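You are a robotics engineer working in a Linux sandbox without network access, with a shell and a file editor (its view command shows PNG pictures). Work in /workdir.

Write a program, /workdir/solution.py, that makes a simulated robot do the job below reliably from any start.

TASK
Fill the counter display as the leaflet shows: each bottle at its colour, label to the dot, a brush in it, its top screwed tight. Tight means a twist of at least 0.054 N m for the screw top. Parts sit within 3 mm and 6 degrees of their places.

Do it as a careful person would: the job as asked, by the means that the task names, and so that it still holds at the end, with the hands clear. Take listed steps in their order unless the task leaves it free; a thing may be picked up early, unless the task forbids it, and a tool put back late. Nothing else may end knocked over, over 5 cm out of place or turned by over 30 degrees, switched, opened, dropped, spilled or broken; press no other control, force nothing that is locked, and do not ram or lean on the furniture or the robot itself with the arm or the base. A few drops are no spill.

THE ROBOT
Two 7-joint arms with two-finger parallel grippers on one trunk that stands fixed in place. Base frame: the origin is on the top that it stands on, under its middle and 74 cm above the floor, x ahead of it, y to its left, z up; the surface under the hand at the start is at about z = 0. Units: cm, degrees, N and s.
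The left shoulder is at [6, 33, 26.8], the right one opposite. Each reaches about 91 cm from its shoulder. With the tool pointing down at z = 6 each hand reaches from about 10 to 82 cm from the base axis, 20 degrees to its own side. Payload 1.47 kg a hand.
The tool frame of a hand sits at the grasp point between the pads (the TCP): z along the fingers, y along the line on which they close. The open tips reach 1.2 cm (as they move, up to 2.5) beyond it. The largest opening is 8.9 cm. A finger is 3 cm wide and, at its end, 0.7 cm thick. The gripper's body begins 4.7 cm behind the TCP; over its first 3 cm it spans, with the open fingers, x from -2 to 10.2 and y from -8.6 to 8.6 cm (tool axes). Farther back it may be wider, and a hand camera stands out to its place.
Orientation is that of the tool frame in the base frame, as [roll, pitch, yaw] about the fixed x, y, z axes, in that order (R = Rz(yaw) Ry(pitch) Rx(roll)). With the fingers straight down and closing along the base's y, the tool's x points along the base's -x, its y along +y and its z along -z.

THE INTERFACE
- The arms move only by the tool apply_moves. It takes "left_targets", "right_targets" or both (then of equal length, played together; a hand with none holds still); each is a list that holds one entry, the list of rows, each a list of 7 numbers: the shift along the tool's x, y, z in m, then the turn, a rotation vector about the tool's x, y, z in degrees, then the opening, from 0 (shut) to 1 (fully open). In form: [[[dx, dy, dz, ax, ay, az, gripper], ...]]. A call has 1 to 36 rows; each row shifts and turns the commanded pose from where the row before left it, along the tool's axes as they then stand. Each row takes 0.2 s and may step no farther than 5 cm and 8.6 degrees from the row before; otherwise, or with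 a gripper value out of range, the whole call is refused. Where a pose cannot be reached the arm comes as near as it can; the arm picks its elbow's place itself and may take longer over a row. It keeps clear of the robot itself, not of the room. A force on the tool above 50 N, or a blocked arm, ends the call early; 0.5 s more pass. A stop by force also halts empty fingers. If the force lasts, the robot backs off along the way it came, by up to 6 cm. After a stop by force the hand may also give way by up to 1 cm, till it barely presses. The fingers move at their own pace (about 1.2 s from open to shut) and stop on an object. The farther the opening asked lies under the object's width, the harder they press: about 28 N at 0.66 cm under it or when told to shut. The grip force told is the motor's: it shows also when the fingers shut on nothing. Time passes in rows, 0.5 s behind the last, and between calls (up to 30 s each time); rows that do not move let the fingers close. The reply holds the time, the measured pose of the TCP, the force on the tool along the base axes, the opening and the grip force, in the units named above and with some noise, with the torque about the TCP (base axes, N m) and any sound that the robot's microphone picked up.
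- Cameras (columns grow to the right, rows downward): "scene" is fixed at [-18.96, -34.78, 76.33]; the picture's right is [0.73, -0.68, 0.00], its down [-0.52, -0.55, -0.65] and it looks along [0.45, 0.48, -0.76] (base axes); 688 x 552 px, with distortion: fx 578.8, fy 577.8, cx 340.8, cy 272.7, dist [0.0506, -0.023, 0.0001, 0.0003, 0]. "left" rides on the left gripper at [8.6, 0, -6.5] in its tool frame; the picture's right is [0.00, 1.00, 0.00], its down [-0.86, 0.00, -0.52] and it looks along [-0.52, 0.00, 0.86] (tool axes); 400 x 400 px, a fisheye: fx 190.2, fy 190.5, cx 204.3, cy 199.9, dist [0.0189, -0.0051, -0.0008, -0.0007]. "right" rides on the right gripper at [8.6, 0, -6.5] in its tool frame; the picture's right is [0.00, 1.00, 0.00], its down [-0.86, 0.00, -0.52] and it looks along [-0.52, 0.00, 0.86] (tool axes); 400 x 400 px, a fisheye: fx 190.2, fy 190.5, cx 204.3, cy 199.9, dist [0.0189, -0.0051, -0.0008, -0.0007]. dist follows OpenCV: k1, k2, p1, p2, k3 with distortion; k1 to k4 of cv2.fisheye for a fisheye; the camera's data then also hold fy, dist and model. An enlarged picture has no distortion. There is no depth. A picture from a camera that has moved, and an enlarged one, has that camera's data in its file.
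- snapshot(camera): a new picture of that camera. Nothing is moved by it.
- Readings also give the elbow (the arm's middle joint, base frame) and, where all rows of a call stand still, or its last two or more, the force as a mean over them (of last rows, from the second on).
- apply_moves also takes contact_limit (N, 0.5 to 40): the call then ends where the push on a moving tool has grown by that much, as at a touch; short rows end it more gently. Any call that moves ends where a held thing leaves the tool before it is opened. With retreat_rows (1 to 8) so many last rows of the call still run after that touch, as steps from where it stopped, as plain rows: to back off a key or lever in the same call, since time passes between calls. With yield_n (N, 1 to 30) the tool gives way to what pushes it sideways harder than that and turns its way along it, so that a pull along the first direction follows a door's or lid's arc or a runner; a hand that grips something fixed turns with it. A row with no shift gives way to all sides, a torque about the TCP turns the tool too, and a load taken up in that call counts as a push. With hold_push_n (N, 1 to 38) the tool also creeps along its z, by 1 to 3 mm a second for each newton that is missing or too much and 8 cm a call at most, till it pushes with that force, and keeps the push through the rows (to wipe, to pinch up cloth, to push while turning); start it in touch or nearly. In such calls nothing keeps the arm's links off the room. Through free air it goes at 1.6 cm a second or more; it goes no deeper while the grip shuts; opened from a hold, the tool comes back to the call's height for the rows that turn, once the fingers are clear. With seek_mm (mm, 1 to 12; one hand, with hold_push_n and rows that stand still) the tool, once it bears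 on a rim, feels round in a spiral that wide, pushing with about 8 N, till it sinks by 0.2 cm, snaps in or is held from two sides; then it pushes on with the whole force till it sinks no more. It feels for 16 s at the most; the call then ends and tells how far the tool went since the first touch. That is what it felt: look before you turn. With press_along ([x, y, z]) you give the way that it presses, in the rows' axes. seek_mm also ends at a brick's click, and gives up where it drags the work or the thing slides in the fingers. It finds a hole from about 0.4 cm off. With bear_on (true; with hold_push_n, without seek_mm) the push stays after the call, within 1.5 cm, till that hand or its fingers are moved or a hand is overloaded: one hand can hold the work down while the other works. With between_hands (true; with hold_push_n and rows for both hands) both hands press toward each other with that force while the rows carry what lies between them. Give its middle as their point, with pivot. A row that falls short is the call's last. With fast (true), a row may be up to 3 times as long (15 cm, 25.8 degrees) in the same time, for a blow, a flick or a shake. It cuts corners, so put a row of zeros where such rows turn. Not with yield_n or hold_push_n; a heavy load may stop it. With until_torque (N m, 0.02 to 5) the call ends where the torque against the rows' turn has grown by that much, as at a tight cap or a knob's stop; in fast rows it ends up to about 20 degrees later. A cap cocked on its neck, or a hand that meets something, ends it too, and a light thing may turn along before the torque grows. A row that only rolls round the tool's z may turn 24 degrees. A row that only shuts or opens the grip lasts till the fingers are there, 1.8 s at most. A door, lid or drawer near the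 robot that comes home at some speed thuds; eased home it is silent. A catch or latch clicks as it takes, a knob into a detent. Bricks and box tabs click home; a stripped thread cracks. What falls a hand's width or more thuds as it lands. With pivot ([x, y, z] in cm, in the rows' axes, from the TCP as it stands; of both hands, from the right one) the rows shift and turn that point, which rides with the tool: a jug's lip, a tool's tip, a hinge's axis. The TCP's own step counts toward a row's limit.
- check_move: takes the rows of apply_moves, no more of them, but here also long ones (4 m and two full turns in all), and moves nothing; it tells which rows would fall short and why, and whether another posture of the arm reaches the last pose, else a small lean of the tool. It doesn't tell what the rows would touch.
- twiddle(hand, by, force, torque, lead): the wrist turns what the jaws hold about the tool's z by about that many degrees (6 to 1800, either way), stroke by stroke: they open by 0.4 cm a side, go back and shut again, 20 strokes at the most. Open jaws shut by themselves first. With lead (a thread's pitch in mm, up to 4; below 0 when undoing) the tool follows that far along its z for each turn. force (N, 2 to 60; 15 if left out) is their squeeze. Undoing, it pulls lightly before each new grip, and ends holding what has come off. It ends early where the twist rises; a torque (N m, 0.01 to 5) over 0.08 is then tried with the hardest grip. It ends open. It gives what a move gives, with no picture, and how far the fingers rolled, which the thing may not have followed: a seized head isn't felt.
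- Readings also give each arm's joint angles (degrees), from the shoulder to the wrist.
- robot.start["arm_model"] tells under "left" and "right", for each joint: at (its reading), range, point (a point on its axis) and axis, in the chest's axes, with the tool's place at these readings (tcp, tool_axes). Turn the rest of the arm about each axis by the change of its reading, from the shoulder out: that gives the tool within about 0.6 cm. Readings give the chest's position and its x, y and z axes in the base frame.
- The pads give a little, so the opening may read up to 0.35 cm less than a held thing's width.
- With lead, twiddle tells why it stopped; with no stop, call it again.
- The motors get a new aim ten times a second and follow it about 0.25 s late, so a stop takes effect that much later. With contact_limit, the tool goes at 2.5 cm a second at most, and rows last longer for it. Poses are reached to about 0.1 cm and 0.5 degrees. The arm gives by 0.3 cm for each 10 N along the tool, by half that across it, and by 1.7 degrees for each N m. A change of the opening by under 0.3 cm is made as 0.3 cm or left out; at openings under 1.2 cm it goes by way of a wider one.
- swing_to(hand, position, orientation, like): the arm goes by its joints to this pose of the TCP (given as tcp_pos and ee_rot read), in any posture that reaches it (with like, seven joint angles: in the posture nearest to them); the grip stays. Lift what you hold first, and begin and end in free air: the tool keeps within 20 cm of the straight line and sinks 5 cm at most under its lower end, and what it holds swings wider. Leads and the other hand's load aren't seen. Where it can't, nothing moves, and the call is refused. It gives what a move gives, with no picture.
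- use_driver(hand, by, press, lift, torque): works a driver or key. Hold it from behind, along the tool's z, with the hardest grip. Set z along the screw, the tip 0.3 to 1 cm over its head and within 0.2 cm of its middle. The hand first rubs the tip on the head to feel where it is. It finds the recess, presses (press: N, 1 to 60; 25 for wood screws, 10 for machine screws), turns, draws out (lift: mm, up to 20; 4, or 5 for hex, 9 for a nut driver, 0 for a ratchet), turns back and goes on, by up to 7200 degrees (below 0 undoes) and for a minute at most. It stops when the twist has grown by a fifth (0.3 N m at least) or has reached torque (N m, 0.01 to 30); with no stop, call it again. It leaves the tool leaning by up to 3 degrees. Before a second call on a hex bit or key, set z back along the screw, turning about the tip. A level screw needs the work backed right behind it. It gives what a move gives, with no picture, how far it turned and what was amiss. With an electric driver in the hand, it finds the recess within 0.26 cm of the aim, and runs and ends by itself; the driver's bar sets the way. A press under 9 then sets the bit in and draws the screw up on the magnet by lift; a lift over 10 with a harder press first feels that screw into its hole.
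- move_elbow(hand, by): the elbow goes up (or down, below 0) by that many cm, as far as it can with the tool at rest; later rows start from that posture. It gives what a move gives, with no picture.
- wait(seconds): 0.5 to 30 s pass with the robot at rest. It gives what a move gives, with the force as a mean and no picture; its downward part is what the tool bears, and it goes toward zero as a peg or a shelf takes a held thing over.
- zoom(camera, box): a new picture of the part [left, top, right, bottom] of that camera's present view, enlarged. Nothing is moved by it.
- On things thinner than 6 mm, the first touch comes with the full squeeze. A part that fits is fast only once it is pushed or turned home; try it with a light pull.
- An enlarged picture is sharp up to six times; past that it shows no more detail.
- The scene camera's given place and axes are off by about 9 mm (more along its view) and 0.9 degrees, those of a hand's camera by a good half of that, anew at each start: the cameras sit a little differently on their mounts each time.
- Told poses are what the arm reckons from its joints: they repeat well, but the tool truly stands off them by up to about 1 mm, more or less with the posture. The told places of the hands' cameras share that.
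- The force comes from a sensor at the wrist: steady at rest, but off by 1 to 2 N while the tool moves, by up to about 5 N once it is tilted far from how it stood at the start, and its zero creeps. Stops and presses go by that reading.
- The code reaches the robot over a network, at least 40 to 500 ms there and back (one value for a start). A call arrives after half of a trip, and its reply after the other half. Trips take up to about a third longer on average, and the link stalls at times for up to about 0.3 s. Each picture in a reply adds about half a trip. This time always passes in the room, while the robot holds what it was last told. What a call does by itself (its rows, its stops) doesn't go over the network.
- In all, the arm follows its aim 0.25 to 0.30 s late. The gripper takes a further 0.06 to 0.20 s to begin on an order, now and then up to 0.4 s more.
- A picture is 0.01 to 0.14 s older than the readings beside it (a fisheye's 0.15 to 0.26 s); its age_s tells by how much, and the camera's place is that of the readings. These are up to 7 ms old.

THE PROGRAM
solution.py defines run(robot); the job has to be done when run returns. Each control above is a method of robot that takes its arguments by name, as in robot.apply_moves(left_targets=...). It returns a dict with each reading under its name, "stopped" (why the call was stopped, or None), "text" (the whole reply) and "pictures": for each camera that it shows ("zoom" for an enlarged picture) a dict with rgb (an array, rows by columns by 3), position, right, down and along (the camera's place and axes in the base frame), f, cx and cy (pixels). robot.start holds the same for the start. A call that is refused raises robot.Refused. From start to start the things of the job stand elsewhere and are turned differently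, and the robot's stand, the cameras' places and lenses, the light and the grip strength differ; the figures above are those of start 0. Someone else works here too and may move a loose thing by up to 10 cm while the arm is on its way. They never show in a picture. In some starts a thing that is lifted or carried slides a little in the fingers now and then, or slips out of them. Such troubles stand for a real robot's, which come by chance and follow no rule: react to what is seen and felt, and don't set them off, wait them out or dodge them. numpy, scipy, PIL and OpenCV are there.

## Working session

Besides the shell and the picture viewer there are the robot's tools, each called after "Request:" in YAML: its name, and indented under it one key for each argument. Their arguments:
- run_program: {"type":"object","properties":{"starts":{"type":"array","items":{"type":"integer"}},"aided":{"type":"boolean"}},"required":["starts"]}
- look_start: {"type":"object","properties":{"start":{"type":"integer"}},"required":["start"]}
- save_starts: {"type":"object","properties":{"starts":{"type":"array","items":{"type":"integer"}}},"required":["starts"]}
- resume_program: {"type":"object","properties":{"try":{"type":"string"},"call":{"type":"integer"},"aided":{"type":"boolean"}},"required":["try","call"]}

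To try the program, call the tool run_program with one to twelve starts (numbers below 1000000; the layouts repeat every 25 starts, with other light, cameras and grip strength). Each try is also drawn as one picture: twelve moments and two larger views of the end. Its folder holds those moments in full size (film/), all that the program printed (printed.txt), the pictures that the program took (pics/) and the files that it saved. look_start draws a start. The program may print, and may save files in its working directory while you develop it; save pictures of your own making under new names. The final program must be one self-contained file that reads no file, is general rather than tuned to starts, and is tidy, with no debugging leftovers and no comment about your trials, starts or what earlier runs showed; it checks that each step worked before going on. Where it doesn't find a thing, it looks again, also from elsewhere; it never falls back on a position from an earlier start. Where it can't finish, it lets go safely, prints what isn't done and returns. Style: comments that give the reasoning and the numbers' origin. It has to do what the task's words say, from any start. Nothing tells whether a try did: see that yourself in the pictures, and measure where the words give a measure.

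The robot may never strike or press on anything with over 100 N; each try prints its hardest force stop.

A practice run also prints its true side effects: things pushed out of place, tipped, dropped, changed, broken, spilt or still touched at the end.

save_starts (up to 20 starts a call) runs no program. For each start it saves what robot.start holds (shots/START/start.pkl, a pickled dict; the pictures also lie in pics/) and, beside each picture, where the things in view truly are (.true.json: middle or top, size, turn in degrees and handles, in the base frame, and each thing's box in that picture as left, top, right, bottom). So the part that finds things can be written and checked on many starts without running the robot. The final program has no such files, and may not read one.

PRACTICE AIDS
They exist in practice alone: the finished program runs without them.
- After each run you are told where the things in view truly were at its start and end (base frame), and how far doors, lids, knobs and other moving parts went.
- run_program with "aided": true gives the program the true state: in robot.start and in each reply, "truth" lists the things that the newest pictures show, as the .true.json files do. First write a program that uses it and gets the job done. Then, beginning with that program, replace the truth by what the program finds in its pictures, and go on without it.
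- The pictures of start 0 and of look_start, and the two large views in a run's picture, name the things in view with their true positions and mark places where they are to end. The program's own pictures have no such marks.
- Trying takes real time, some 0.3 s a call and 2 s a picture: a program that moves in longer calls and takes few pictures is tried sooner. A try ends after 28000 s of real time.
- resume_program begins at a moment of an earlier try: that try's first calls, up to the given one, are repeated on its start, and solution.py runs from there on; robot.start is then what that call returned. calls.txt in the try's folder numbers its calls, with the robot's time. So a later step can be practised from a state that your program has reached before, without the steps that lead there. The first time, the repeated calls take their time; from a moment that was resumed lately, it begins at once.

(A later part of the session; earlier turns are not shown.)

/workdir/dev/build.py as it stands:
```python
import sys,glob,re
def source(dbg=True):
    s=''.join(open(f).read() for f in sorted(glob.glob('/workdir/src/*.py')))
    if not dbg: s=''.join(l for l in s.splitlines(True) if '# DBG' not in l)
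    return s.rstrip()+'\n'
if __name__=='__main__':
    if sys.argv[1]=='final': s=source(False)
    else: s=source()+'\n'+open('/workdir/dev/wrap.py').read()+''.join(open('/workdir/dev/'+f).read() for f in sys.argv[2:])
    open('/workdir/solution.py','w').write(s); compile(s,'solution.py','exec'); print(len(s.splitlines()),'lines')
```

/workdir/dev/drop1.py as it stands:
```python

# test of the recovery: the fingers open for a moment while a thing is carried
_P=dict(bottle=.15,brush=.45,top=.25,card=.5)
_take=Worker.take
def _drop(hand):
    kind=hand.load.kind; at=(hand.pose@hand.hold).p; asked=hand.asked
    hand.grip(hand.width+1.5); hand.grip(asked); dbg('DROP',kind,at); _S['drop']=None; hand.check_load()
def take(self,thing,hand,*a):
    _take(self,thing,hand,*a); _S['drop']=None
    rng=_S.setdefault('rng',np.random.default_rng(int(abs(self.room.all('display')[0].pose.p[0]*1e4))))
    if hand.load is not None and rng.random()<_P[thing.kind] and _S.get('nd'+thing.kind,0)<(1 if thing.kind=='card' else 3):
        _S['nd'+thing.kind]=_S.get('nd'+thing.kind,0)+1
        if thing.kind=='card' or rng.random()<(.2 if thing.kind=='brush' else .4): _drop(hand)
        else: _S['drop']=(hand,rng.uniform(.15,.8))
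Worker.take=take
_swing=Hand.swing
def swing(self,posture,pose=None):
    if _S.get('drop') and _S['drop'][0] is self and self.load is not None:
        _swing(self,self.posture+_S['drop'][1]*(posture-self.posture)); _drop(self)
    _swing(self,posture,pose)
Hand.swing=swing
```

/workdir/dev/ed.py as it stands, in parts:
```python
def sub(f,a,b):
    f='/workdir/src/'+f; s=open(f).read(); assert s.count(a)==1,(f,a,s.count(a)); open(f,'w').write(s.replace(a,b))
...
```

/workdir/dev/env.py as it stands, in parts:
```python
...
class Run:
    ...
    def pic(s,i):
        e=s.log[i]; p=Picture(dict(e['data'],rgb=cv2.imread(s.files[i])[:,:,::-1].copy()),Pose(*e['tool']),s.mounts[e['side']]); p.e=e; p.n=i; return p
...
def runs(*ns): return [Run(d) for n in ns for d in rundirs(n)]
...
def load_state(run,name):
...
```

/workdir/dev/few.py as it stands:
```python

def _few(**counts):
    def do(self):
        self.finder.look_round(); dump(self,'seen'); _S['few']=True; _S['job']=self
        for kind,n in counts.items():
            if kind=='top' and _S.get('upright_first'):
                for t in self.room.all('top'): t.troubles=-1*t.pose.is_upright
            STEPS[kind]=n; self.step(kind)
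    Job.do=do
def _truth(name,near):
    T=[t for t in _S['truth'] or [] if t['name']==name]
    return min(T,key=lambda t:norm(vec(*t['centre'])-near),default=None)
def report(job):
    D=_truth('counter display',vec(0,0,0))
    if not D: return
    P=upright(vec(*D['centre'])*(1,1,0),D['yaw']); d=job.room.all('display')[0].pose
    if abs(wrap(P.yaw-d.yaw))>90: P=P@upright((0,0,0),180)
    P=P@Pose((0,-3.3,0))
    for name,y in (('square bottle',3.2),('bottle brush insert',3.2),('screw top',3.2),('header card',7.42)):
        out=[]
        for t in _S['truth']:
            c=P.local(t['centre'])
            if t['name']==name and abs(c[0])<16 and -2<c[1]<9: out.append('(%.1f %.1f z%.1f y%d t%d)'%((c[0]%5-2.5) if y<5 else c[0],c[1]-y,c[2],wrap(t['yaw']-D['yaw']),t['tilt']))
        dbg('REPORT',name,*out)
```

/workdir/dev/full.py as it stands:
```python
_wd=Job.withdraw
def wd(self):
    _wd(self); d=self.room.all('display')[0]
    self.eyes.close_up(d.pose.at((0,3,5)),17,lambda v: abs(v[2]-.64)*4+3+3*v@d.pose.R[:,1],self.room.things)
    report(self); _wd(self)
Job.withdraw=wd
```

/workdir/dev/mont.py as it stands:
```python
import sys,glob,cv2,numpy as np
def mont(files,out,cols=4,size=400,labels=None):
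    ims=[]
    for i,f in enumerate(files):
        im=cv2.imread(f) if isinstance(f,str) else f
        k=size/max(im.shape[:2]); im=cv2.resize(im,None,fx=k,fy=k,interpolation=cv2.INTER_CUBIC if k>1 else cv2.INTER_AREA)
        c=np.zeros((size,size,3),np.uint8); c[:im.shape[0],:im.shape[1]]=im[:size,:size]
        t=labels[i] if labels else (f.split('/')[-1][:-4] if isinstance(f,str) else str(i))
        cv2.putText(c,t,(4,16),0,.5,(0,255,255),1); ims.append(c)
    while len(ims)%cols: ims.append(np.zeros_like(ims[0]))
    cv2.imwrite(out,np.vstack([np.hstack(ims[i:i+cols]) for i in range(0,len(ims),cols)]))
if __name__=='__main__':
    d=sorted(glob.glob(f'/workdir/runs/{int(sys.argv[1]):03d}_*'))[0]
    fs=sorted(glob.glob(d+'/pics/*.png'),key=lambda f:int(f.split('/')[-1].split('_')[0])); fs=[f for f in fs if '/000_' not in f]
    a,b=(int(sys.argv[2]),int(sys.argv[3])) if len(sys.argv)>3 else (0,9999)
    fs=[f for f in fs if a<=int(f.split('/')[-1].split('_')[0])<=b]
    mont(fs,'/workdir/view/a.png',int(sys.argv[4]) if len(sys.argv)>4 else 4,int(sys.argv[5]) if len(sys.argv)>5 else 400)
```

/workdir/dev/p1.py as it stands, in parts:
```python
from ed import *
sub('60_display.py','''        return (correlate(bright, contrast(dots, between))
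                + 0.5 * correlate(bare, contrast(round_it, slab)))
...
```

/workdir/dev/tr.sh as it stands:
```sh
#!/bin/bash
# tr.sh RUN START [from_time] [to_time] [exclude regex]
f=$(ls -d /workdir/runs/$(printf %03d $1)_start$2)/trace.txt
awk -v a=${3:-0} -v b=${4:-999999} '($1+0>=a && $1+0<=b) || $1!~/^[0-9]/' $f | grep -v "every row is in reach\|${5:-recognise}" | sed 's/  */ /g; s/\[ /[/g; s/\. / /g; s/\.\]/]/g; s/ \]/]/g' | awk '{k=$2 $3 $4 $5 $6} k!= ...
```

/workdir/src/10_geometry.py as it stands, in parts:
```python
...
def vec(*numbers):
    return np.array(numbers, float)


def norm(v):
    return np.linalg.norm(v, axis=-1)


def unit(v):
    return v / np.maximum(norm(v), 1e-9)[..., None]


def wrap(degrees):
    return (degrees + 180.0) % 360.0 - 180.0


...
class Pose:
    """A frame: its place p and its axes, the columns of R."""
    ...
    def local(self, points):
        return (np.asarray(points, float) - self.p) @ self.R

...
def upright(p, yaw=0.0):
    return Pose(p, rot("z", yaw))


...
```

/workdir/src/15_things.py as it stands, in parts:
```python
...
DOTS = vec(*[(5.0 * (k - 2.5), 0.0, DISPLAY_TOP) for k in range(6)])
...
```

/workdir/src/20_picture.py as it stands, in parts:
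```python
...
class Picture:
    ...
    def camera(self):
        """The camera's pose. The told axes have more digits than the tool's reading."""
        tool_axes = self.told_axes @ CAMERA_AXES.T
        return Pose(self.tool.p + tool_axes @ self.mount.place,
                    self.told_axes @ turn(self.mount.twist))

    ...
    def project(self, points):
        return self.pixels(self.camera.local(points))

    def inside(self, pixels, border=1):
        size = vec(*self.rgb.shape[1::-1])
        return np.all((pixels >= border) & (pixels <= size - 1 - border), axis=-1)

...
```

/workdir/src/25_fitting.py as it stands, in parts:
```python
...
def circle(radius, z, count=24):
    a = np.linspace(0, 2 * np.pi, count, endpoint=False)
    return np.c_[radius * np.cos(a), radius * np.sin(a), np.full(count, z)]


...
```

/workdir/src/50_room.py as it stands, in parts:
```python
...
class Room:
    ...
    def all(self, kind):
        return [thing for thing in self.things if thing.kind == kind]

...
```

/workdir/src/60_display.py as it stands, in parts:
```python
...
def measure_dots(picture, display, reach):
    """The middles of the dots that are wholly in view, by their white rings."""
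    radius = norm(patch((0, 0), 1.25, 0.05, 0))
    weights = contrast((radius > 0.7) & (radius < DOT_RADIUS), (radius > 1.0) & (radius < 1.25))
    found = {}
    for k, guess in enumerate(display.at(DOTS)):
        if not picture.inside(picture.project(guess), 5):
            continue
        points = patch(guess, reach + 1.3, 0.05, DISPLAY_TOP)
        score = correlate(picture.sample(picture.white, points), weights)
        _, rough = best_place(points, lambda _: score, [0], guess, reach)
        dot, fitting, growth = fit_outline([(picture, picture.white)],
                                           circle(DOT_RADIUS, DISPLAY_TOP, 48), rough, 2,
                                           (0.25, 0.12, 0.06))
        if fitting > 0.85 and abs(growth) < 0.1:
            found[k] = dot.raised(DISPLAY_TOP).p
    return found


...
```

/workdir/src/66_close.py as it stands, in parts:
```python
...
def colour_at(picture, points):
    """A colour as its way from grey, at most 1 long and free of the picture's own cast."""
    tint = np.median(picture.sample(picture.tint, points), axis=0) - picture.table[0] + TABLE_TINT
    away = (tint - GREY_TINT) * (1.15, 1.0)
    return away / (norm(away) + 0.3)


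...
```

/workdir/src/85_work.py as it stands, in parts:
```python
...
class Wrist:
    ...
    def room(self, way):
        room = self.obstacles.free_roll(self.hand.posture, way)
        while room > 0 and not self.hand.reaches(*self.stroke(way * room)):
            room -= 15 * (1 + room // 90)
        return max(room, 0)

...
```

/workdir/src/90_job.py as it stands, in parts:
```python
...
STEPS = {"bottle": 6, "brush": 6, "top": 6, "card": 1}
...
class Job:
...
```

```bash
cd /workdir; W=170 dev/tr.sh 42 209 800 1100 | head -70; echo; W=170 dev/tr.sh 42 209 1600 1720
```

```text
800 TIGHTEN right [55 24 0 96 -0 60 -69] 0.0
804 dots [0, 1] [0.02 -0.07 0] 0.02
809 gripped top right 1.82 [-0.05 0.02 0.04]
858 TROUBLE a top doesn't get tight
863 marks top [2.49 nan]
863 plan shift 2.3
863 TAKE top 1 [33.06 26.12 0.95] right lean 90.0 [65 43 0 77 -0 60 -100]
874 confirm top 0.86 [0.03 0.02 0] 0.25 0.88
879 gripped top right 1.86 [-0.06 0.01 0.05]
880 PUT shift 2.3 [31.43 1.64 0.95] [53 2 0 139 -0 39 -22]
894 set down top 0.03 [0.8 0.2 -0.5]
897 plan home 2.3
897 TAKE top 1 [31 -0 0.95] left lean 58.0 [76 26 -10 107 -16 74 -31]
910 confirm top 0.9 [-0.1 0.15 0] 0.8 0.5
916 gripped top left 1.86 [0 0.02 0.02]
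916 PUT home 2.3 [34.07 14.24 5.5] [48 23 8 109 -28 102 160]
924 dots [0, 2] [-0.02 0.02 0] -0.02
935 feel top 0.01 0.02
937 pressed -0.89 [-2.1 2.1 9.3]
942 TIGHTEN left [37 -16 8 145 -15 57 118] 15.0
947 dots [0, 1, 2, 3] [-0.04 -0.07 0] -0.27
952 gripped top left 1.86 [-0.03 0.02 0.01]
989 TEXT apply_moves ['stopped in row 5 (left hand): the torque grew by the amount asked; the commanded pose is now the measured one']
1004 screw fails 362.75 [0 0.03 0.02 0.03 0.03 0.03 0.04 0.03 0.04 0.05 0.03 0.04]
1009 TROUBLE a top doesn't get tight
1009 plan home 2.3
1009 TAKE top 2 [21.59 26.73 1.7] right lean 0.03 [75 35 0 88 -0 57 -15]
1028 confirm top 0.85 [-0.02 0.06 0] 0.0 0.88
1033 gripped top right 1.86 [-0.04 0.06 -0.02]
1034 PUT home 2.3 [29.02 13.81 5.5] [64 14 0 111 -0 55 -31]
1039 dots [1, 2, 3] [0.01 0.03 0] 0.2
1050 feel top 0.01 0.04
1052 pressed -0.87 [-0.6 -2.3 7.9]
1058 TIGHTEN right [64 14 -0 111 0 55 -151] 0.0
1062 dots [2, 3, 4] [-0.01 0.06 0] -0.01
1067 gripped top right 1.86 [0.02 0.04 -0.02]

1655 TROUBLE a top doesn't get tight
1655 TIGHTEN left [29 -12 0 141 0 51 154] 0.0
1660 dots [0, 1] [-0.1 0.02 0] 0.0
1665 gripped top left 1.86 [-0.04 0.04 0.03]
1678 TEXT apply_moves ['stopped in row 10 (left hand): the torque grew by the amount asked; the commanded pose is now the measured one']
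1684 screw tight 120.7 [0 0.03 0.06 0.06 0.09 0.09]
1691 DONE top 6 (array([-0.09, -0.02, -0.5]), 49.0, 0)
1691 plan home 2.3
1691 TAKE card 0 [37.83 -7.88 6.1] left lean 0.03 [52 12 0 110 -0 58 124]
1696 confirm card 0.98 [0.05 0.12 0] 1.0 0.91
1702 gripped card left 0.15 [0.05 -0.01 0.03]
1703 PUT home 2.3 [26.96 9.43 0.8] [48 -30 -0 147 -0 63 53]
1706 dots [2, 3, 4] [-0.07 -0.02 0] -0.03
```

```bash
cd /workdir; for r in 041 042; do for d in runs/${r}_*; do grep -h -E "TIGHTEN|screw " $d/trace.txt 2>/dev/null | awk '/TIGHTEN/{l=$NF;next}{printf "%s | lean %s\n",$0,l}' ; done; done | sed 's/screw //' | sort -k3 -n | awk '{$1="";print}' | cut -c1-110 > /tmp/s.txt; wc -l /tmp/s.txt; grep -v "lean 0.0" /tmp/s.txt; echo; grep "lean 0.0" /tmp/s.txt | awk 'NR<14 || NR%6==0'; ls runs/042_start200
```

```text
170 /tmp/s.txt
 REPORT top (-0.0 0.1 z6.7 y-75 t0) (0.0 0.1 z6.7 y35 t0) (-0.0 0.1 z6.7 y156 t0) (-0.1 0.1 z6.7 y-67 t0) (0.0
 fails 362.75 [0. 0.03 0.02 0.03 0.03 0.03 0.04 0.03 0.04 0.05 0.03 0.04] | lean 15.0
 tight 707.7 [0. 0.08 0.12] | lean 30.0

 false alarm 301.0 [0. 0. 0. 0.01 0.01 0. ] | lean 0.0
 false alarm 335.1 [ 0. 0. 0. -0.01 0. 0. ] | lean 0.0
 REPORT top (-0.0 0.1 z6.7 y52 t0) (0.0 0.1 z6.7 y-110 t0) | lean 0.0
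 REPORT top (0.1 0.1 z6.7 y-100 t0) (-0.0 0.1 z6.7 y-23 t0) | lean 0.0
 REPORT top (0.0 0.1 z6.7 y-12 t0) (0.0 0.0 z6.7 y37 t0) | lean 0.0
 REPORT top (0.0 0.1 z6.7 y174 t0) (-0.0 0.1 z6.7 y20 t0) | lean 0.0
 REPORT top (-0.0 -0.1 z6.7 y-26 t0) | lean 0.0
 REPORT top (0.0 -0.0 z6.7 y49 t0) (-0.0 0.1 z6.7 y-57 t0) | lean 0.0
 REPORT top (0.1 0.2 z6.7 y-136 t0) (0.0 0.1 z6.7 y109 t0) | lean 0.0
 REPORT top (-0.0 0.1 z6.7 y-59 t0) (0.0 0.0 z6.7 y41 t0) | lean 0.0
 REPORT top (-0.0 0.1 z6.7 y110 t0) (0.0 0.1 z6.7 y37 t0) | lean 0.0
 REPORT top (-0.0 0.1 z6.7 y-29 t0) (-0.0 0.0 z6.7 y129 t0) | lean 0.0
 REPORT top (-0.0 0.0 z6.7 y-84 t0) (0.0 0.1 z6.7 y91 t0) | lean 0.0
 REPORT top (-0.0 0.1 z6.7 y-162 t0) (0.0 0.1 z6.7 y-60 t0) | lean 0.0
 REPORT top (0.0 0.1 z6.7 y77 t0) (-0.0 0.0 z6.7 y99 t0) | lean 0.0
 tight 710.0 [0. 0.08 0.08] | lean 0.0
 tight 711.7 [0. 0.07 0.08] | lean 0.0
 tight 712.1 [0. 0.05 0.07 0.09] | lean 0.0
 tight 712.9 [0. 0.05 0.07 0.1 ] | lean 0.0
 tight 713.2 [0. 0.03 0.06 0.08 0.09] | lean 0.0
 tight 713.4 [0. 0.03 0.05 0.08 0.09] | lean 0.0
 tight 713.8 [0. 0.07 0.07 0.09] | lean 0.0
 tight 714.0 [0. 0.04 0.06 0.08 0.09] | lean 0.0
 tight 714.6 [0. 0.07 0.07 0.09] | lean 0.0
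 tight 714.7 [0. 0.01 0.09 0.09] | lean 0.0
 tight 715.1 [0. 0.07 0.08 0.09] | lean 0.0
 tight 715.2 [0. 0.06 0.07 0.09] | lean 0.0
 tight 715.6 [0. 0.05 0.06 0.08 0.08] | lean 0.0
 tight 715.8 [0. 0.06 0.07 0.08] | lean 0.0
 tight 716.3 [0. 0.06 0.06 0.07 0.09] | lean 0.0
 tight 716.5 [0. 0.05 0.05 0.06 0.08 0.08] | lean 0.0
 tight 716.8 [0. 0.05 0.06 0.07 0.08] | lean 0.0
 tight 717.0 [0. 0. 0.08 0.08] | lean 0.0
 tight 717.5 [0. 0.04 0.04 0.08 0.09] | lean 0.0
 tight 718.1 [0. 0.05 0.07 0.07 0.08 0.09] | lean 0.0
 tight 718.7 [0. 0.06 0.06 0.07 0.09] | lean 0.0
 tight 720.2 [0. 0. 0.06 0.07 0.07 0.18] | lean 0.0
 tight 722.2 [0. 0. 0.06 0.08 0.07 0.27] | lean 0.0ls: cannot access 'runs/042_start200': No such file or directory
```

```bash
cd /workdir; for r in 041 042; do for d in runs/${r}_*; do grep -h -E "^[0-9]+ (TIGHTEN|screw )" $d/trace.txt 2>/dev/null | awk '/TIGHTEN/{l=$NF;next}{printf "%s | lean %s\n",$0,l}' ; done; done | sed 's/screw //' | grep tight | sort -k3 -n | awk '{$1="";print}' | cut -c1-110 > /tmp/s.txt; wc -l /tmp/s.txt; head -16 /tmp/s.txt; tail -12 /tmp/s.txt; ls runs/042_start203; sed -n 1,200p runs/042_start203/printed.txt | head; grep -h -i "crack\|sound" runs/04[12]*/trace.txt | cut -c1-200 | head
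```

```text
143 /tmp/s.txt
 tight 120.7 [0. 0.03 0.06 0.06 0.09 0.09] | lean 0.0
 tight 352.5 [0. 0.07 0.08 0.09] | lean 0.0
 tight 506.2 [0. 0.07 0.08] | lean 0.0
 tight 707.7 [0. 0.08 0.12] | lean 30.0
 tight 709.09 [0. 0.07 0.08] | lean 0.0
 tight 710.0 [0. 0.08 0.08] | lean 0.0
 tight 710.3 [0. 0.06 0.07 0.09] | lean 0.0
 tight 711.2 [0. 0.05 0.07 0.08] | lean 0.0
 tight 711.2 [0. 0.04 0.07 0.08] | lean 0.0
 tight 711.5 [0. 0.05 0.06 0.09] | lean 0.0
 tight 711.6 [0. 0.06 0.09] | lean 0.0
 tight 711.7 [0. 0.07 0.08] | lean 0.0
 tight 711.8 [0. 0.07 0.08] | lean 0.0
 tight 711.8 [0. 0.07 0.09] | lean 0.0
 tight 711.9 [0. 0.08 0.08] | lean 0.0
 tight 712.0 [0. 0.07 0.07 0.11] | lean 0.0
 tight 720.2 [0. 0. 0.06 0.07 0.07 0.18] | lean 0.0
 tight 720.6 [0. 0.07 0.06 0.08 0.11] | lean 0.0
 tight 720.6 [0. 0.05 0.06 0.07 0.08 0.12] | lean 0.0
 tight 720.8 [0. 0. 0.06 0.08 0.07 0.14] | lean 0.0
 tight 720.9 [0. 0.06 0.07 0.07 0.08 0.19] | lean 0.0
 tight 721.0 [0. 0.06 0.07 0.06 0.08 0.18] | lean 0.0
 tight 722.2 [0. 0. 0.06 0.08 0.07 0.27] | lean 0.0
 tight 722.5 [0. 0.05 0.07 0.06 0.08 0.15] | lean 0.0
 tight 723.9 [0. 0. 0.06 0.07 0.08] | lean 0.0
 tight 725.1 [0. 0.03 0.07 0.07 0.03 0.08 0.1 ] | lean 0.0
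 tight 728.8 [0. 0.05 0.06 0.09 0.05 0.05 0.08 0.11] | lean 0.0
 tight 735.3 [0. 0.05 0.07 0.08 0.07 0.06 0.05 0.07 0.09] | lean 0.0
calls.txt
film
film.png
log.pkl
pics
printed.txt
solution.py
state_seen_262.pkl
state_trouble_1602.pkl
state_trouble_1614.pkl
state_trouble_1627.pkl
trace.txt
The display is filled.
```

```bash
cd /workdir; cat dev/pics.py; python3 dev/pics.py 42 203 1596 1641
```

```text
from env import *
# pics.py RUN START t0 t1 [filter tag] [cols] [size]
r=Run(f'/workdir/runs/{int(sys.argv[1]):03d}_start{sys.argv[2]}'); tag=sys.argv[5] if len(sys.argv)>5 else ''
I=[i for i,e in enumerate(r.log) if float(sys.argv[3])<=e['t']<=float(sys.argv[4]) and (not tag or e['tag'] in tag.split(',') or e['up'] in tag.split(','))]
mont([r.files[i] for i in I][:30],'/workdir/view/a.png',int(sys.argv[6]) if len(sys.argv)>6 else 5,int(sys.argv[7]) if len(sys.argv)>7 else 280,['%d %d %s'%(i,r.log[i]['t'],r.log[i]['tag'] if r.log[i]['tag']!='close_up' else r.log[i]['up']) for i in I])
```

View /workdir/view/a.png

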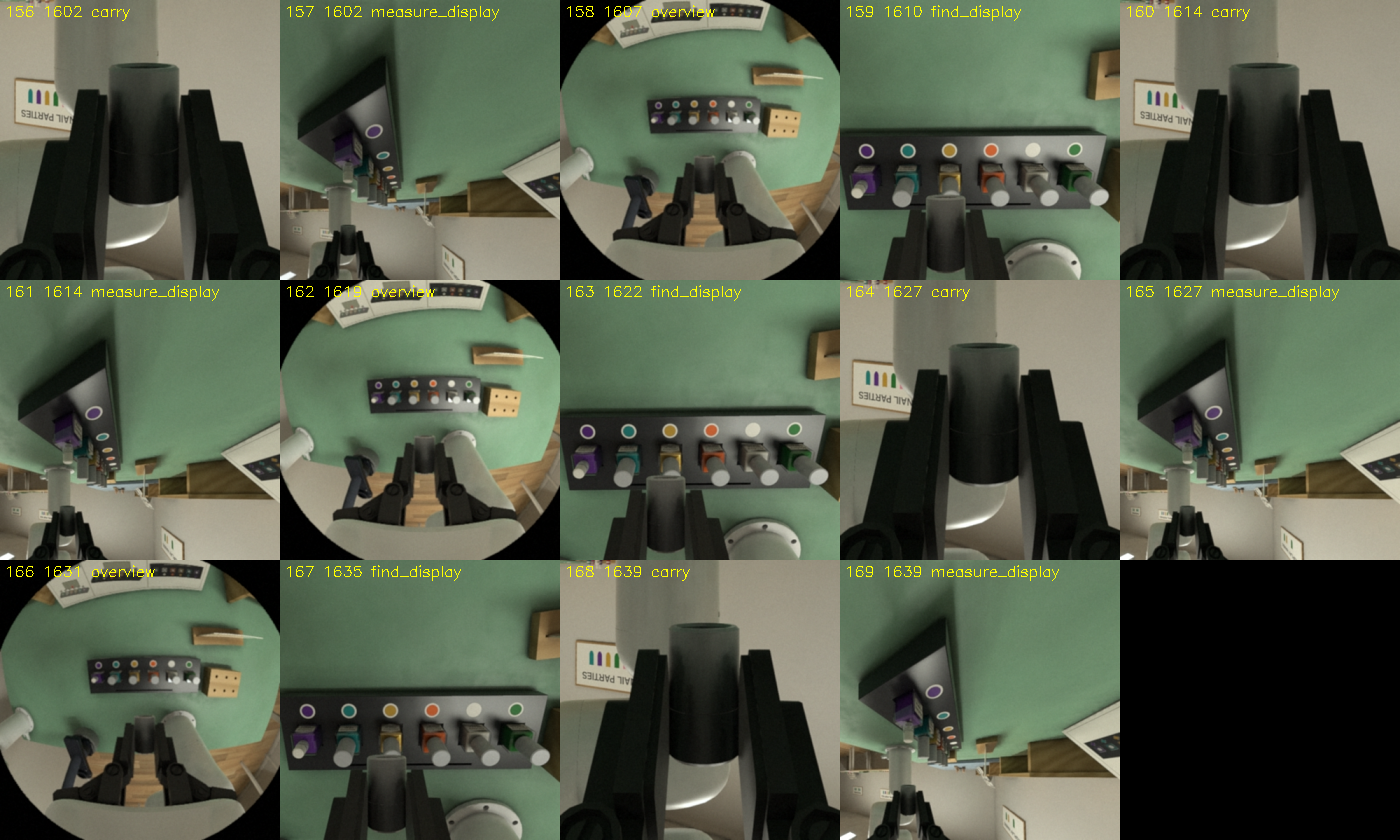

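```bash
cd /workdir/dev; cat env.py | head -70
```

```text
import sys,glob,pickle,time
sys.path.insert(0,'/workdir/dev')
import build
from mont import mont
exec(compile(build.source(),'sol','exec'))
def dbg(*a,**k): pass
np.set_printoptions(precision=2,suppress=True,linewidth=200)
def rpose(r,h): return Pose(r[h+'_tcp_pos'],Rotation.from_euler('xyz',r[h+'_ee_rot'],degrees=True).as_matrix())
def rundirs(n): return sorted(glob.glob(f'/workdir/runs/{n:03d}_*'),key=lambda d:int(d.split('start')[-1]))
class Run:
    def __init__(s,d):
        s.d=d; s.n=int(d.split('start')[-1]); P=pickle.load(open(d+'/log.pkl','rb')); s.log=P['log']; s.start=P['start']; s.mounts={}
        for h,(p,t) in P['mounts'].items(): m=s.mounts[h]=Mount(); m.place,m.twist=p,t
        s.files=sorted([f for f in glob.glob(d+'/pics/*.png') if '/000_' not in f],key=lambda f:int(f.split('/')[-1].split('_')[0]))[-len(s.log):]
    def pic(s,i):
        e=s.log[i]; p=Picture(dict(e['data'],rgb=cv2.imread(s.files[i])[:,:,::-1].copy()),Pose(*e['tool']),s.mounts[e['side']]); p.e=e; p.n=i; return p
    def truth(s):
        out=[]
        for e in s.log:
            for t in e['truth'] or []:
                if not any(o['name']==t['name'] and norm(vec(*o['centre'])-t['centre'])<.8 for o in out): out.append(t)
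        return out
def runs(*ns): return [Run(d) for n in ns for d in rundirs(n)]
def dump(*a): pass
def truth_of(*a): pass
def load_state(run,name):
    d=run.d if hasattr(run,'d') else run; S=pickle.load(open(sorted(glob.glob(f'{d}/state_{name}*.pkl'))[0],'rb')); st=pickle.load(open(d+'/log.pkl','rb'))['start']
    class R: start=dict(st,**S['readings'],pictures={'left':None,'right':None}); Refused=KeyError
    job=Job(R); room=job.room
    for t in S['things']:
        th=Thing(t['kind'],Pose(*t['pose'])); th.home,th.marks,th.colour=t['home'],t['marks'],t['colour']; room.things.append(th)
    for t,th in zip(S['things'],room.things): th.base=None if t['base'] is None else room.things[t['base']]
    for h,H in zip(S['hands'],room.hands):
        H.load=None if h['load'] is None else room.things[h['load']]; H.hold=h['hold'] and Pose(*h['hold']); H.asked=h['asked']; H.failed_postures=h['failed']; H.mount.place,H.mount.twist=h['mount']
        if H.side==S['working']: job.mover.working=H
    room.sides=S['sides']; job.eyes.dot_colours=S['dots']
    if S['field'] is not None: room.furniture.field=S['field'].astype(float)
    return job
_S={}
```

```bash
cd /workdir/dev; cat > /tmp/a.py <<'E'
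from env import *
r=Run('/workdir/runs/042_start203'); job=load_state(r,'trouble_1602'); D=job.room.all('display')[0].pose
for i in (157,161,165,169):
    p=r.pic(i); dots=measure_dots(p,D,.8)
    print(i,[(k,round(float(unit(p.camera.p-d)[2]),2),round(float(norm(colour_at(p,d+circle(.4,0))-np.median(job.eyes.dot_colours[k],axis=0))),2),(D.local(d)-DOTS[k])[:2]) for k,d in dots.items()])
# distribution over all runs
out=[]
for r in runs(41,42):
    job=load_state(r,'seen'); 
    for i,e in enumerate(r.log):
        if e['tag']=='measure_display' and e['truth']:
            T=[t for t in e['truth'] if t['name']=='counter display']
            if not T: continue
            D0=job.room.all('display')[0].pose
            P=upright(vec(*T[0]['centre'])*(1,1,0),T[0]['yaw'])
            if abs(wrap(P.yaw-D0.yaw))>90: P=P@upright((0,0,0),180)
            P=P@Pose((0,-3.3,0))
            if i%2: continue
            p=r.pic(i)
            for k,d in measure_dots(p,P,.8).items():
                out.append((unit(p.camera.p-d)[2],norm(colour_at(p,d+circle(.4,0))-np.median(job.eyes.dot_colours[k],axis=0)),norm(P.local(d)-DOTS[k])))
out=np.array(out); print(len(out))
for a in np.arange(.2,1,.1):
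    o=out[(out[:,0]>=a)&(out[:,0]<a+.1)]
    if len(o): print(round(a,1),len(o),np.percentile(o[:,1],[50,90,99,100]),np.percentile(o[:,2],[50,90,100]))
E
time PYTHONPATH=. python3 /tmp/a.py
```

```text
Traceback (most recent call last):
  File "/tmp/a.py", line 1, in <module>
    from env import *
  File "/workdir/dev/env.py", line 4, in <module>
    from mont import mont
  File "/workdir/dev/mont.py", line 1, in <module>
    import sys,glob,cv2,numpy as np
ModuleNotFoundError: No module named 'cv2'

real	0m0.035s
user	0m0.030s
sys	0m0.004s
```

```bash
cd /workdir/dev; cp /tmp/a.py i1.py; time python3 i1.py
```

```text
157 [(0, 0.25, 0.41, array([ 0.29, -0.  ])), (1, 0.28, 0.05, array([0.06, 0.02])), (2, 0.33, 0.27, array([ 0.17, -0.01])), (3, 0.4, 0.2, array([ 0.04, -0.01])), (4, 0.49, 0.13, array([-0.04,  0.  ])), (5, 0.63, 0.12, array([-0.05,  0.01]))]
161 [(0, 0.25, 0.4, array([ 0.06, -0.02])), (1, 0.28, 0.06, array([-0.12,  0.03])), (2, 0.33, 0.28, array([-0.,  0.])), (3, 0.4, 0.2, array([-0.09,  0.  ])), (4, 0.49, 0.13, array([-0.14,  0.01])), (5, 0.63, 0.11, array([-0.14,  0.01]))]
165 [(0, 0.25, 0.41, array([ 0.11, -0.05])), (1, 0.28, 0.06, array([-0.08,  0.01])), (2, 0.33, 0.28, array([ 0.02, -0.01])), (3, 0.4, 0.2, array([-0.06, -0.01])), (4, 0.49, 0.13, array([-0.11, -0.01])), (5, 0.63, 0.12, array([-0.11, -0.  ]))]
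169 [(0, 0.25, 0.38, array([ 0.14, -0.04])), (1, 0.28, 0.06, array([-0.02, -0.01])), (2, 0.33, 0.26, array([ 0.04, -0.03])), (3, 0.4, 0.2, array([-0.06, -0.02])), (4, 0.5, 0.12, array([-0.12, -0.01])), (5, 0.63, 0.11, array([-0.12, -0.01]))]
1012
0.3 4 [0.16 0.32 0.32 0.32] [0.17 0.2  0.2 ]
0.4 17 [0.06 0.16 0.24 0.25] [0.12 0.21 0.32]
0.5 26 [0.05 0.12 0.16 0.16] [0.15 0.25 0.3 ]
0.6 73 [0.03 0.07 0.15 0.17] [0.14 0.23 0.34]
0.7 152 [0.04 0.09 0.14 0.14] [0.13 0.2  0.28]
0.8 271 [0.04 0.09 0.13 0.19] [0.13 0.19 0.26]
0.9 469 [0.04 0.07 0.14 0.18] [0.12 0.19 0.29]
real	0m10.631s
user	0m10.541s
sys	0m0.220s
```

```bash
cd /workdir/dev; cat ed.py; python3 - <<'E'
from ed import *
sub('60_display.py','''        if not picture.inside(picture.project(guess), 5):
            continue
''','''        # From less than 24 degrees above the top, its gloss pales a dot's colour.
        if not picture.inside(picture.project(guess), 5) or unit(picture.camera.p - guess)[2] < 0.4:
            continue
''')
E
cd ..; grep -h -i "TEXT" runs/0{3,4}*/trace.txt | sed 's/^[0-9]* *TEXT//' | sed 's/[0-9.]\+/N/g' | sort | uniq -c | sort -rn | cut -c1-260 | head -30
```

```text
def sub(f,a,b):
    f='/workdir/src/'+f; s=open(f).read(); assert s.count(a)==1,(f,a,s.count(a)); open(f,'w').write(s.replace(a,b))
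def cut(f,a,b,new):
    """replace from the start of a up to (not including) b"""
    f='/workdir/src/'+f; s=open(f).read(); assert s.count(a)==1,(f,a,s.count(a)); i=s.index(a); j=s.index(b,i+1) if b else len(s); open(f,'w').write(s[:i]+new+s[j:])
   3738  check_move ['every row is in reach']
   1542  apply_moves ['head pan, tilt: [-N, N]']
    868  swing_to ['head pan, tilt: [-N, N]']
    698  apply_moves ['head pan, tilt: [N, N]']
    571  swing_to ['hardest press of base, trunk or arm so far: N N', 'stops so far: N']
    507  apply_moves ['hardest press of base, trunk or arm so far: N N', 'stops so far: N']
    442  swing_to ['stops so far: N, the hardest at N N']
    348  swing_to ['head pan, tilt: [N, N]']
    193  apply_moves ['stops so far: N']
    160  apply_moves ['stopped in row N (left hand): the torque grew by the amount asked; the commanded pose is now the measured one']
    155  apply_moves ['stops so far: N, the hardest at N N']
     89  apply_moves ['stopped in row N (right hand): the torque grew by the amount asked; the commanded pose is now the measured one']
     73  apply_moves ["right hand out of reach, approached as far as the arm can: row N (row N: the arm would meet the robot's body; short by N cm and N degrees)"]
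     72  apply_moves ["left hand out of reach, approached as far as the arm can: row N (row N: the arm would meet the robot's body; short by N cm and N degrees)"]
     57  swing_to ['stops so far: N']
     32  apply_moves ["right hand out of reach, approached as far as the arm can: row N (row N: the arm would meet the robot's body; short by N cm and N degrees)", 'hardest press of base, trunk or arm so far: N N', 'stops so far: N']
     30  apply_moves ['right hand out of reach, approached as far as the arm can: row N (row N: the arm would meet the other arm; short by N cm and N degrees)']
     29  apply_moves ['left hand out of reach, approached as far as the arm can: row N (row N: the arm would meet the other arm; short by N cm and N degrees)']
     27  apply_moves ["left hand out of reach, approached as far as the arm can: row N (row N: the arm would meet the robot's body; short by N cm and N degrees)", 'hardest press of base, trunk or arm so far: N N', 'stops so far: N']
     23  apply_moves ['heard: thud']
     16  apply_moves ['left hand out of reach, approached as far as the arm can: row N (row N: the arm would meet the other arm; short by N cm and N degrees)', 'hardest press of base, trunk or arm so far: N N', 'stops so far: N']
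     15  check_move ["left hand would fall short: row N (row N: the arm would meet the robot's body; short by N cm and N degrees; another posture of the arm reaches the last pose)"]
     14  apply_moves ['right hand out of reach, approached as far as the arm can: row N (row N: the arm would meet the other arm; short by N cm and N degrees)', 'hardest press of base, trunk or arm so far: N N', 'stops so far: N']
     10  apply_moves ['head pan, tilt: [-N, N]', 'stopped in row N (left hand): the torque grew by the amount asked; the commanded pose is now the measured one']
      9  apply_moves ['the left tool went since the first touch: [-N, N, -N]', 'stopped in row N (left hand): it sank and bears again, or is held from two sides; the commanded pose is now the measured one']
      8  apply_moves ['the right tool went since the first touch: [-N, -N, -N]', 'stopped in row N (right hand): it sank and bears again, or is held from two sides; the commanded pose is now the measured one']
      7  check_move ["right hand would fall short: row N (row N: the arm would meet the robot's body; short by N cm and N degrees; another posture of the arm reaches the last pose)"]
      6  apply_moves ['the left forearm leant on something, up to N N', 'hardest press of base, trunk or arm so far: N N', 'stops so far: N', 'stopped in row N (left hand): the arm was blocked (forearm on something outside); the commanded pose is now the measu
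      5  check_move ["left hand would fall short: row N, N (row N: the arm would meet the robot's body; short by N cm and N degrees; another posture of the arm reaches the last pose)"]
      5  apply_moves ['stopped in row N (left hand): the held thing left the tool; the commanded pose is now the measured one']
```

```bash
cd /workdir; for r in 031 032 033 034 035 036 041 042; do for d in runs/${r}_*; do [ -f $d/trace.txt ] && awk -v d=$d '/gripped/{k=$3;t=$1} /thud|left the tool/{print d,k,t,substr($0,1,130)}' $d/trace.txt; done; done 2>/dev/null | cut -c6-; for r in 036 041 042; do ls -d runs/${r}_* | wc -l; done
```

```text
035_start126 bottle 928 1000   TEXT apply_moves ['stopped in row 1 (left hand): the held thing left the tool; the commanded pose is now the measured one']
035_start126 bottle 1132 1132   TEXT apply_moves ['stopped in row 2 (left hand): the held thing left the tool; the commanded pose is now the measured one']
035_start126 bottle 1188 1188   TEXT apply_moves ['stopped in row 2 (left hand): the held thing left the tool; the commanded pose is now the measured one']
035_start126 bottle 1242 1243   TEXT apply_moves ['stopped in row 2 (left hand): the held thing left the tool; the commanded pose is now the measured one']
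035_start132 bottle 875 876   TEXT apply_moves ['stopped in row 2 (right hand): the held thing left the tool; the commanded pose is now the measured one']
035_start138 bottle 598 600   TEXT apply_moves ['stopped in row 1 (right hand): the held thing left the tool; the commanded pose is now the measured one']
035_start143 bottle 664 665   TEXT apply_moves ['head pan, tilt: [-2.0, 63.0]', 'stopped in row 2 (right hand): the held thing left the tool; the commande
036_start156 bottle 619 624   TEXT swing_to ['stopped (right hand): the held thing left the tool; the commanded pose is now the measured one']
036_start156 brush 990 992   TEXT apply_moves ['stopped in row 3 (left hand): the held thing left the tool; the commanded pose is now the measured one']
036_start157 bottle 566 570   TEXT swing_to ['stopped (left hand): the held thing left the tool; the commanded pose is now the measured one']
036_start163 bottle 338 339   TEXT apply_moves ['head pan, tilt: [4.5, 62.6]', 'stopped in row 2 (left hand): the held thing left the tool; the commanded 
036_start163 card 1932 1933   TEXT apply_moves ['head pan, tilt: [4.5, 62.6]', 'stopped in row 5 (right hand): the held thing left the tool; the commande
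036_start174 bottle 451 452   TEXT apply_moves ['head pan, tilt: [-19.6, 66.3]', 'stopped in row 2 (left hand): the held thing left the tool; the commande
041_start156 bottle 623 631   TEXT swing_to ['stopped (right hand): the held thing left the tool; the commanded pose is now the measured one']
042_start220 bottle 248 253   TEXT swing_to ['stopped (left hand): the held thing left the tool; the commanded pose is now the measured one']
042_start223 bottle 545 549   TEXT swing_to ['heard: thud', 'stopped (right hand): the held thing left the tool; the commanded pose is now the measured on
12
12
12
```

```bash
cd /workdir; W=150 dev/tr.sh 36 163 1925 1990 | head -20; W=150 dev/tr.sh 36 156 985 1040 | head -14; grep -n "19[23][0-9]\.[0-9]" runs/036_start163/calls.txt | head -12 | cut -c1-200; python3 dev/pics.py 36 163 1920 1990
```

```text
1926 TEXT swing_to ['head pan, tilt: [4.5, 62.6]']
1927 TEXT apply_moves ['head pan, tilt: [4.5, 62.6]']
1927 confirm card 0.97 [-0.05 -0.01 0] 0.45 0.9
1932 gripped card right 0.15 [0.05 0.01 0.02]
1933 TROUBLE a card isn't where it was
1934 TEXT swing_to ['head pan, tilt: [4.5, 62.6]']
1948 spots [0.79 0.77 0.75 0.57 0.56 0.53 0.46 0.4 0.36 0.36 0.26 0.21 0.18 0.18 0.17 0.16 0.16 0.14]
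990 gripped brush left 1.2 [-0.01 0.01 -0.02]
992 TEXT apply_moves ['stopped in row 3 (left hand): the held thing left the tool; the commanded pose is now the measured one']
992 TROUBLE a brush isn't where it was
1026 spots [0.78 0.77 0.77 0.7 0.5 0.45 0.45 0.43 0.24 0.24 0.23 0.19 0.16 0.15 0.15 0.15 0.15 0.15]
1190:1190 1920.0 s apply_moves
1191:1191 1920.8 s apply_moves
1192:1192 1921.9 s apply_moves
1193:1193 1923.1 s apply_moves
1194:1194 1924.1 s apply_moves
1195:1195 1925.9 s swing_to
1196:1196 1926.7 s apply_moves
1197:1197 1926.8 s zoom
1198:1198 1927.0 s check_move
1199:1199 1927.8 s apply_moves
1200:1200 1930.7 s apply_moves
1201:1201 1931.9 s apply_moves
```

View /workdir/view/a.png

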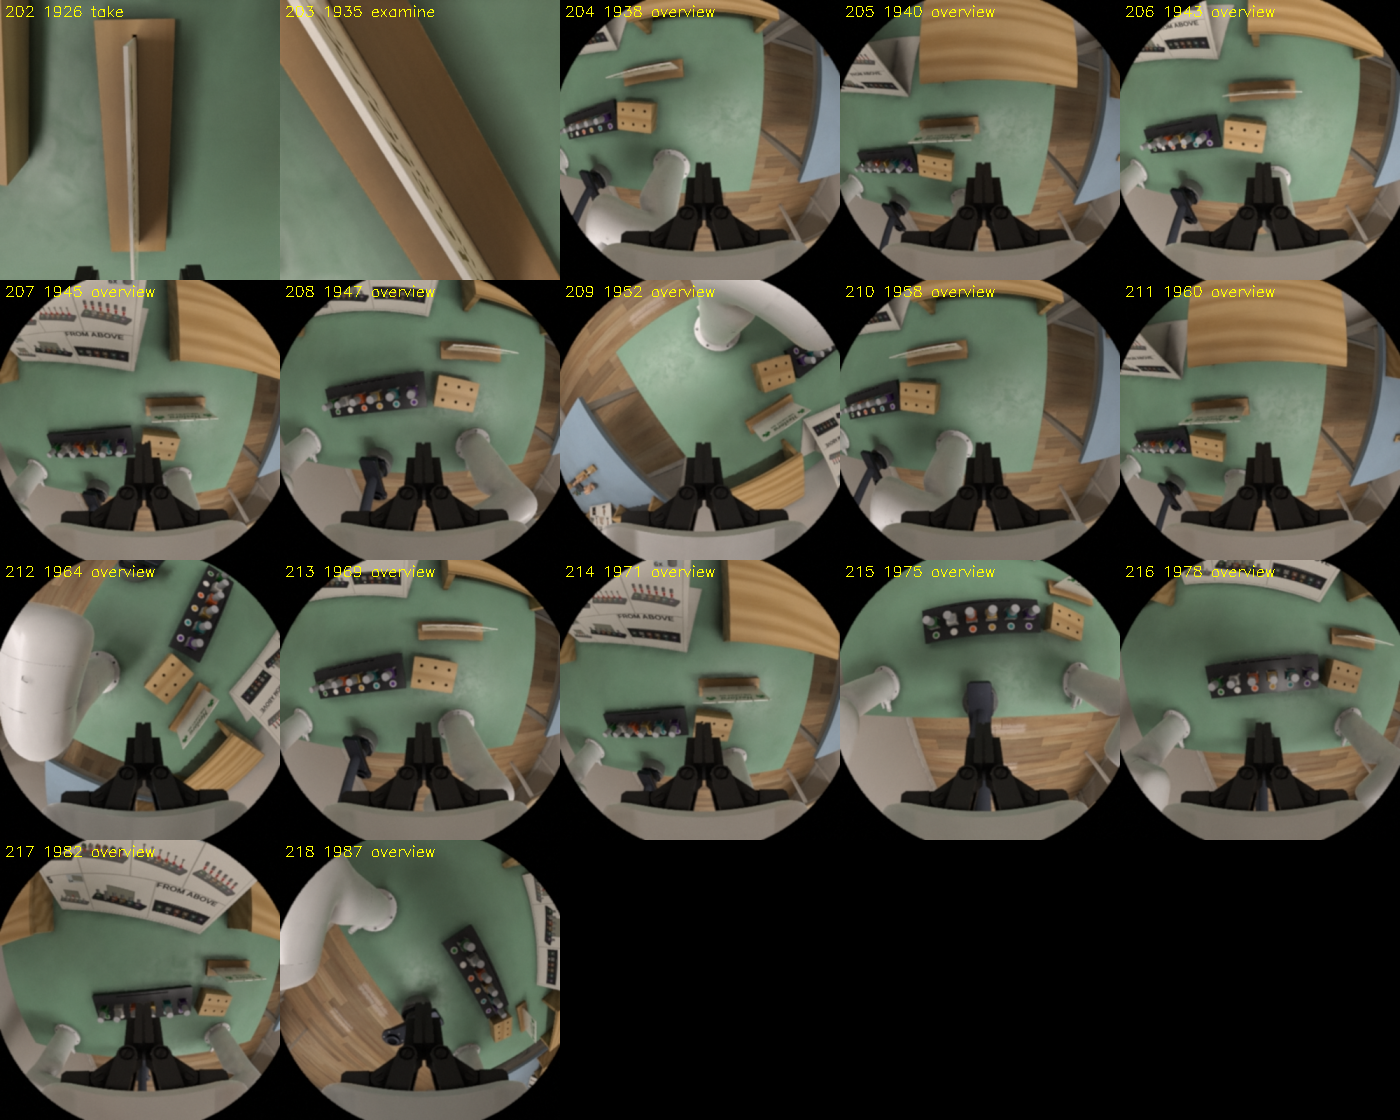

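```bash
cd /workdir/dev; cat > drop2.py <<'E'

_P.update(bottle=0,brush=.5,top=0,card=0)
del STEPS['card']
_step=Job.step
def step(self,kind):
    if kind!='top': _step(self,kind)
Job.step=step
E
python3 build.py dev few.py full.py drop1.py drop2.py
```

```text
2932 lines
```

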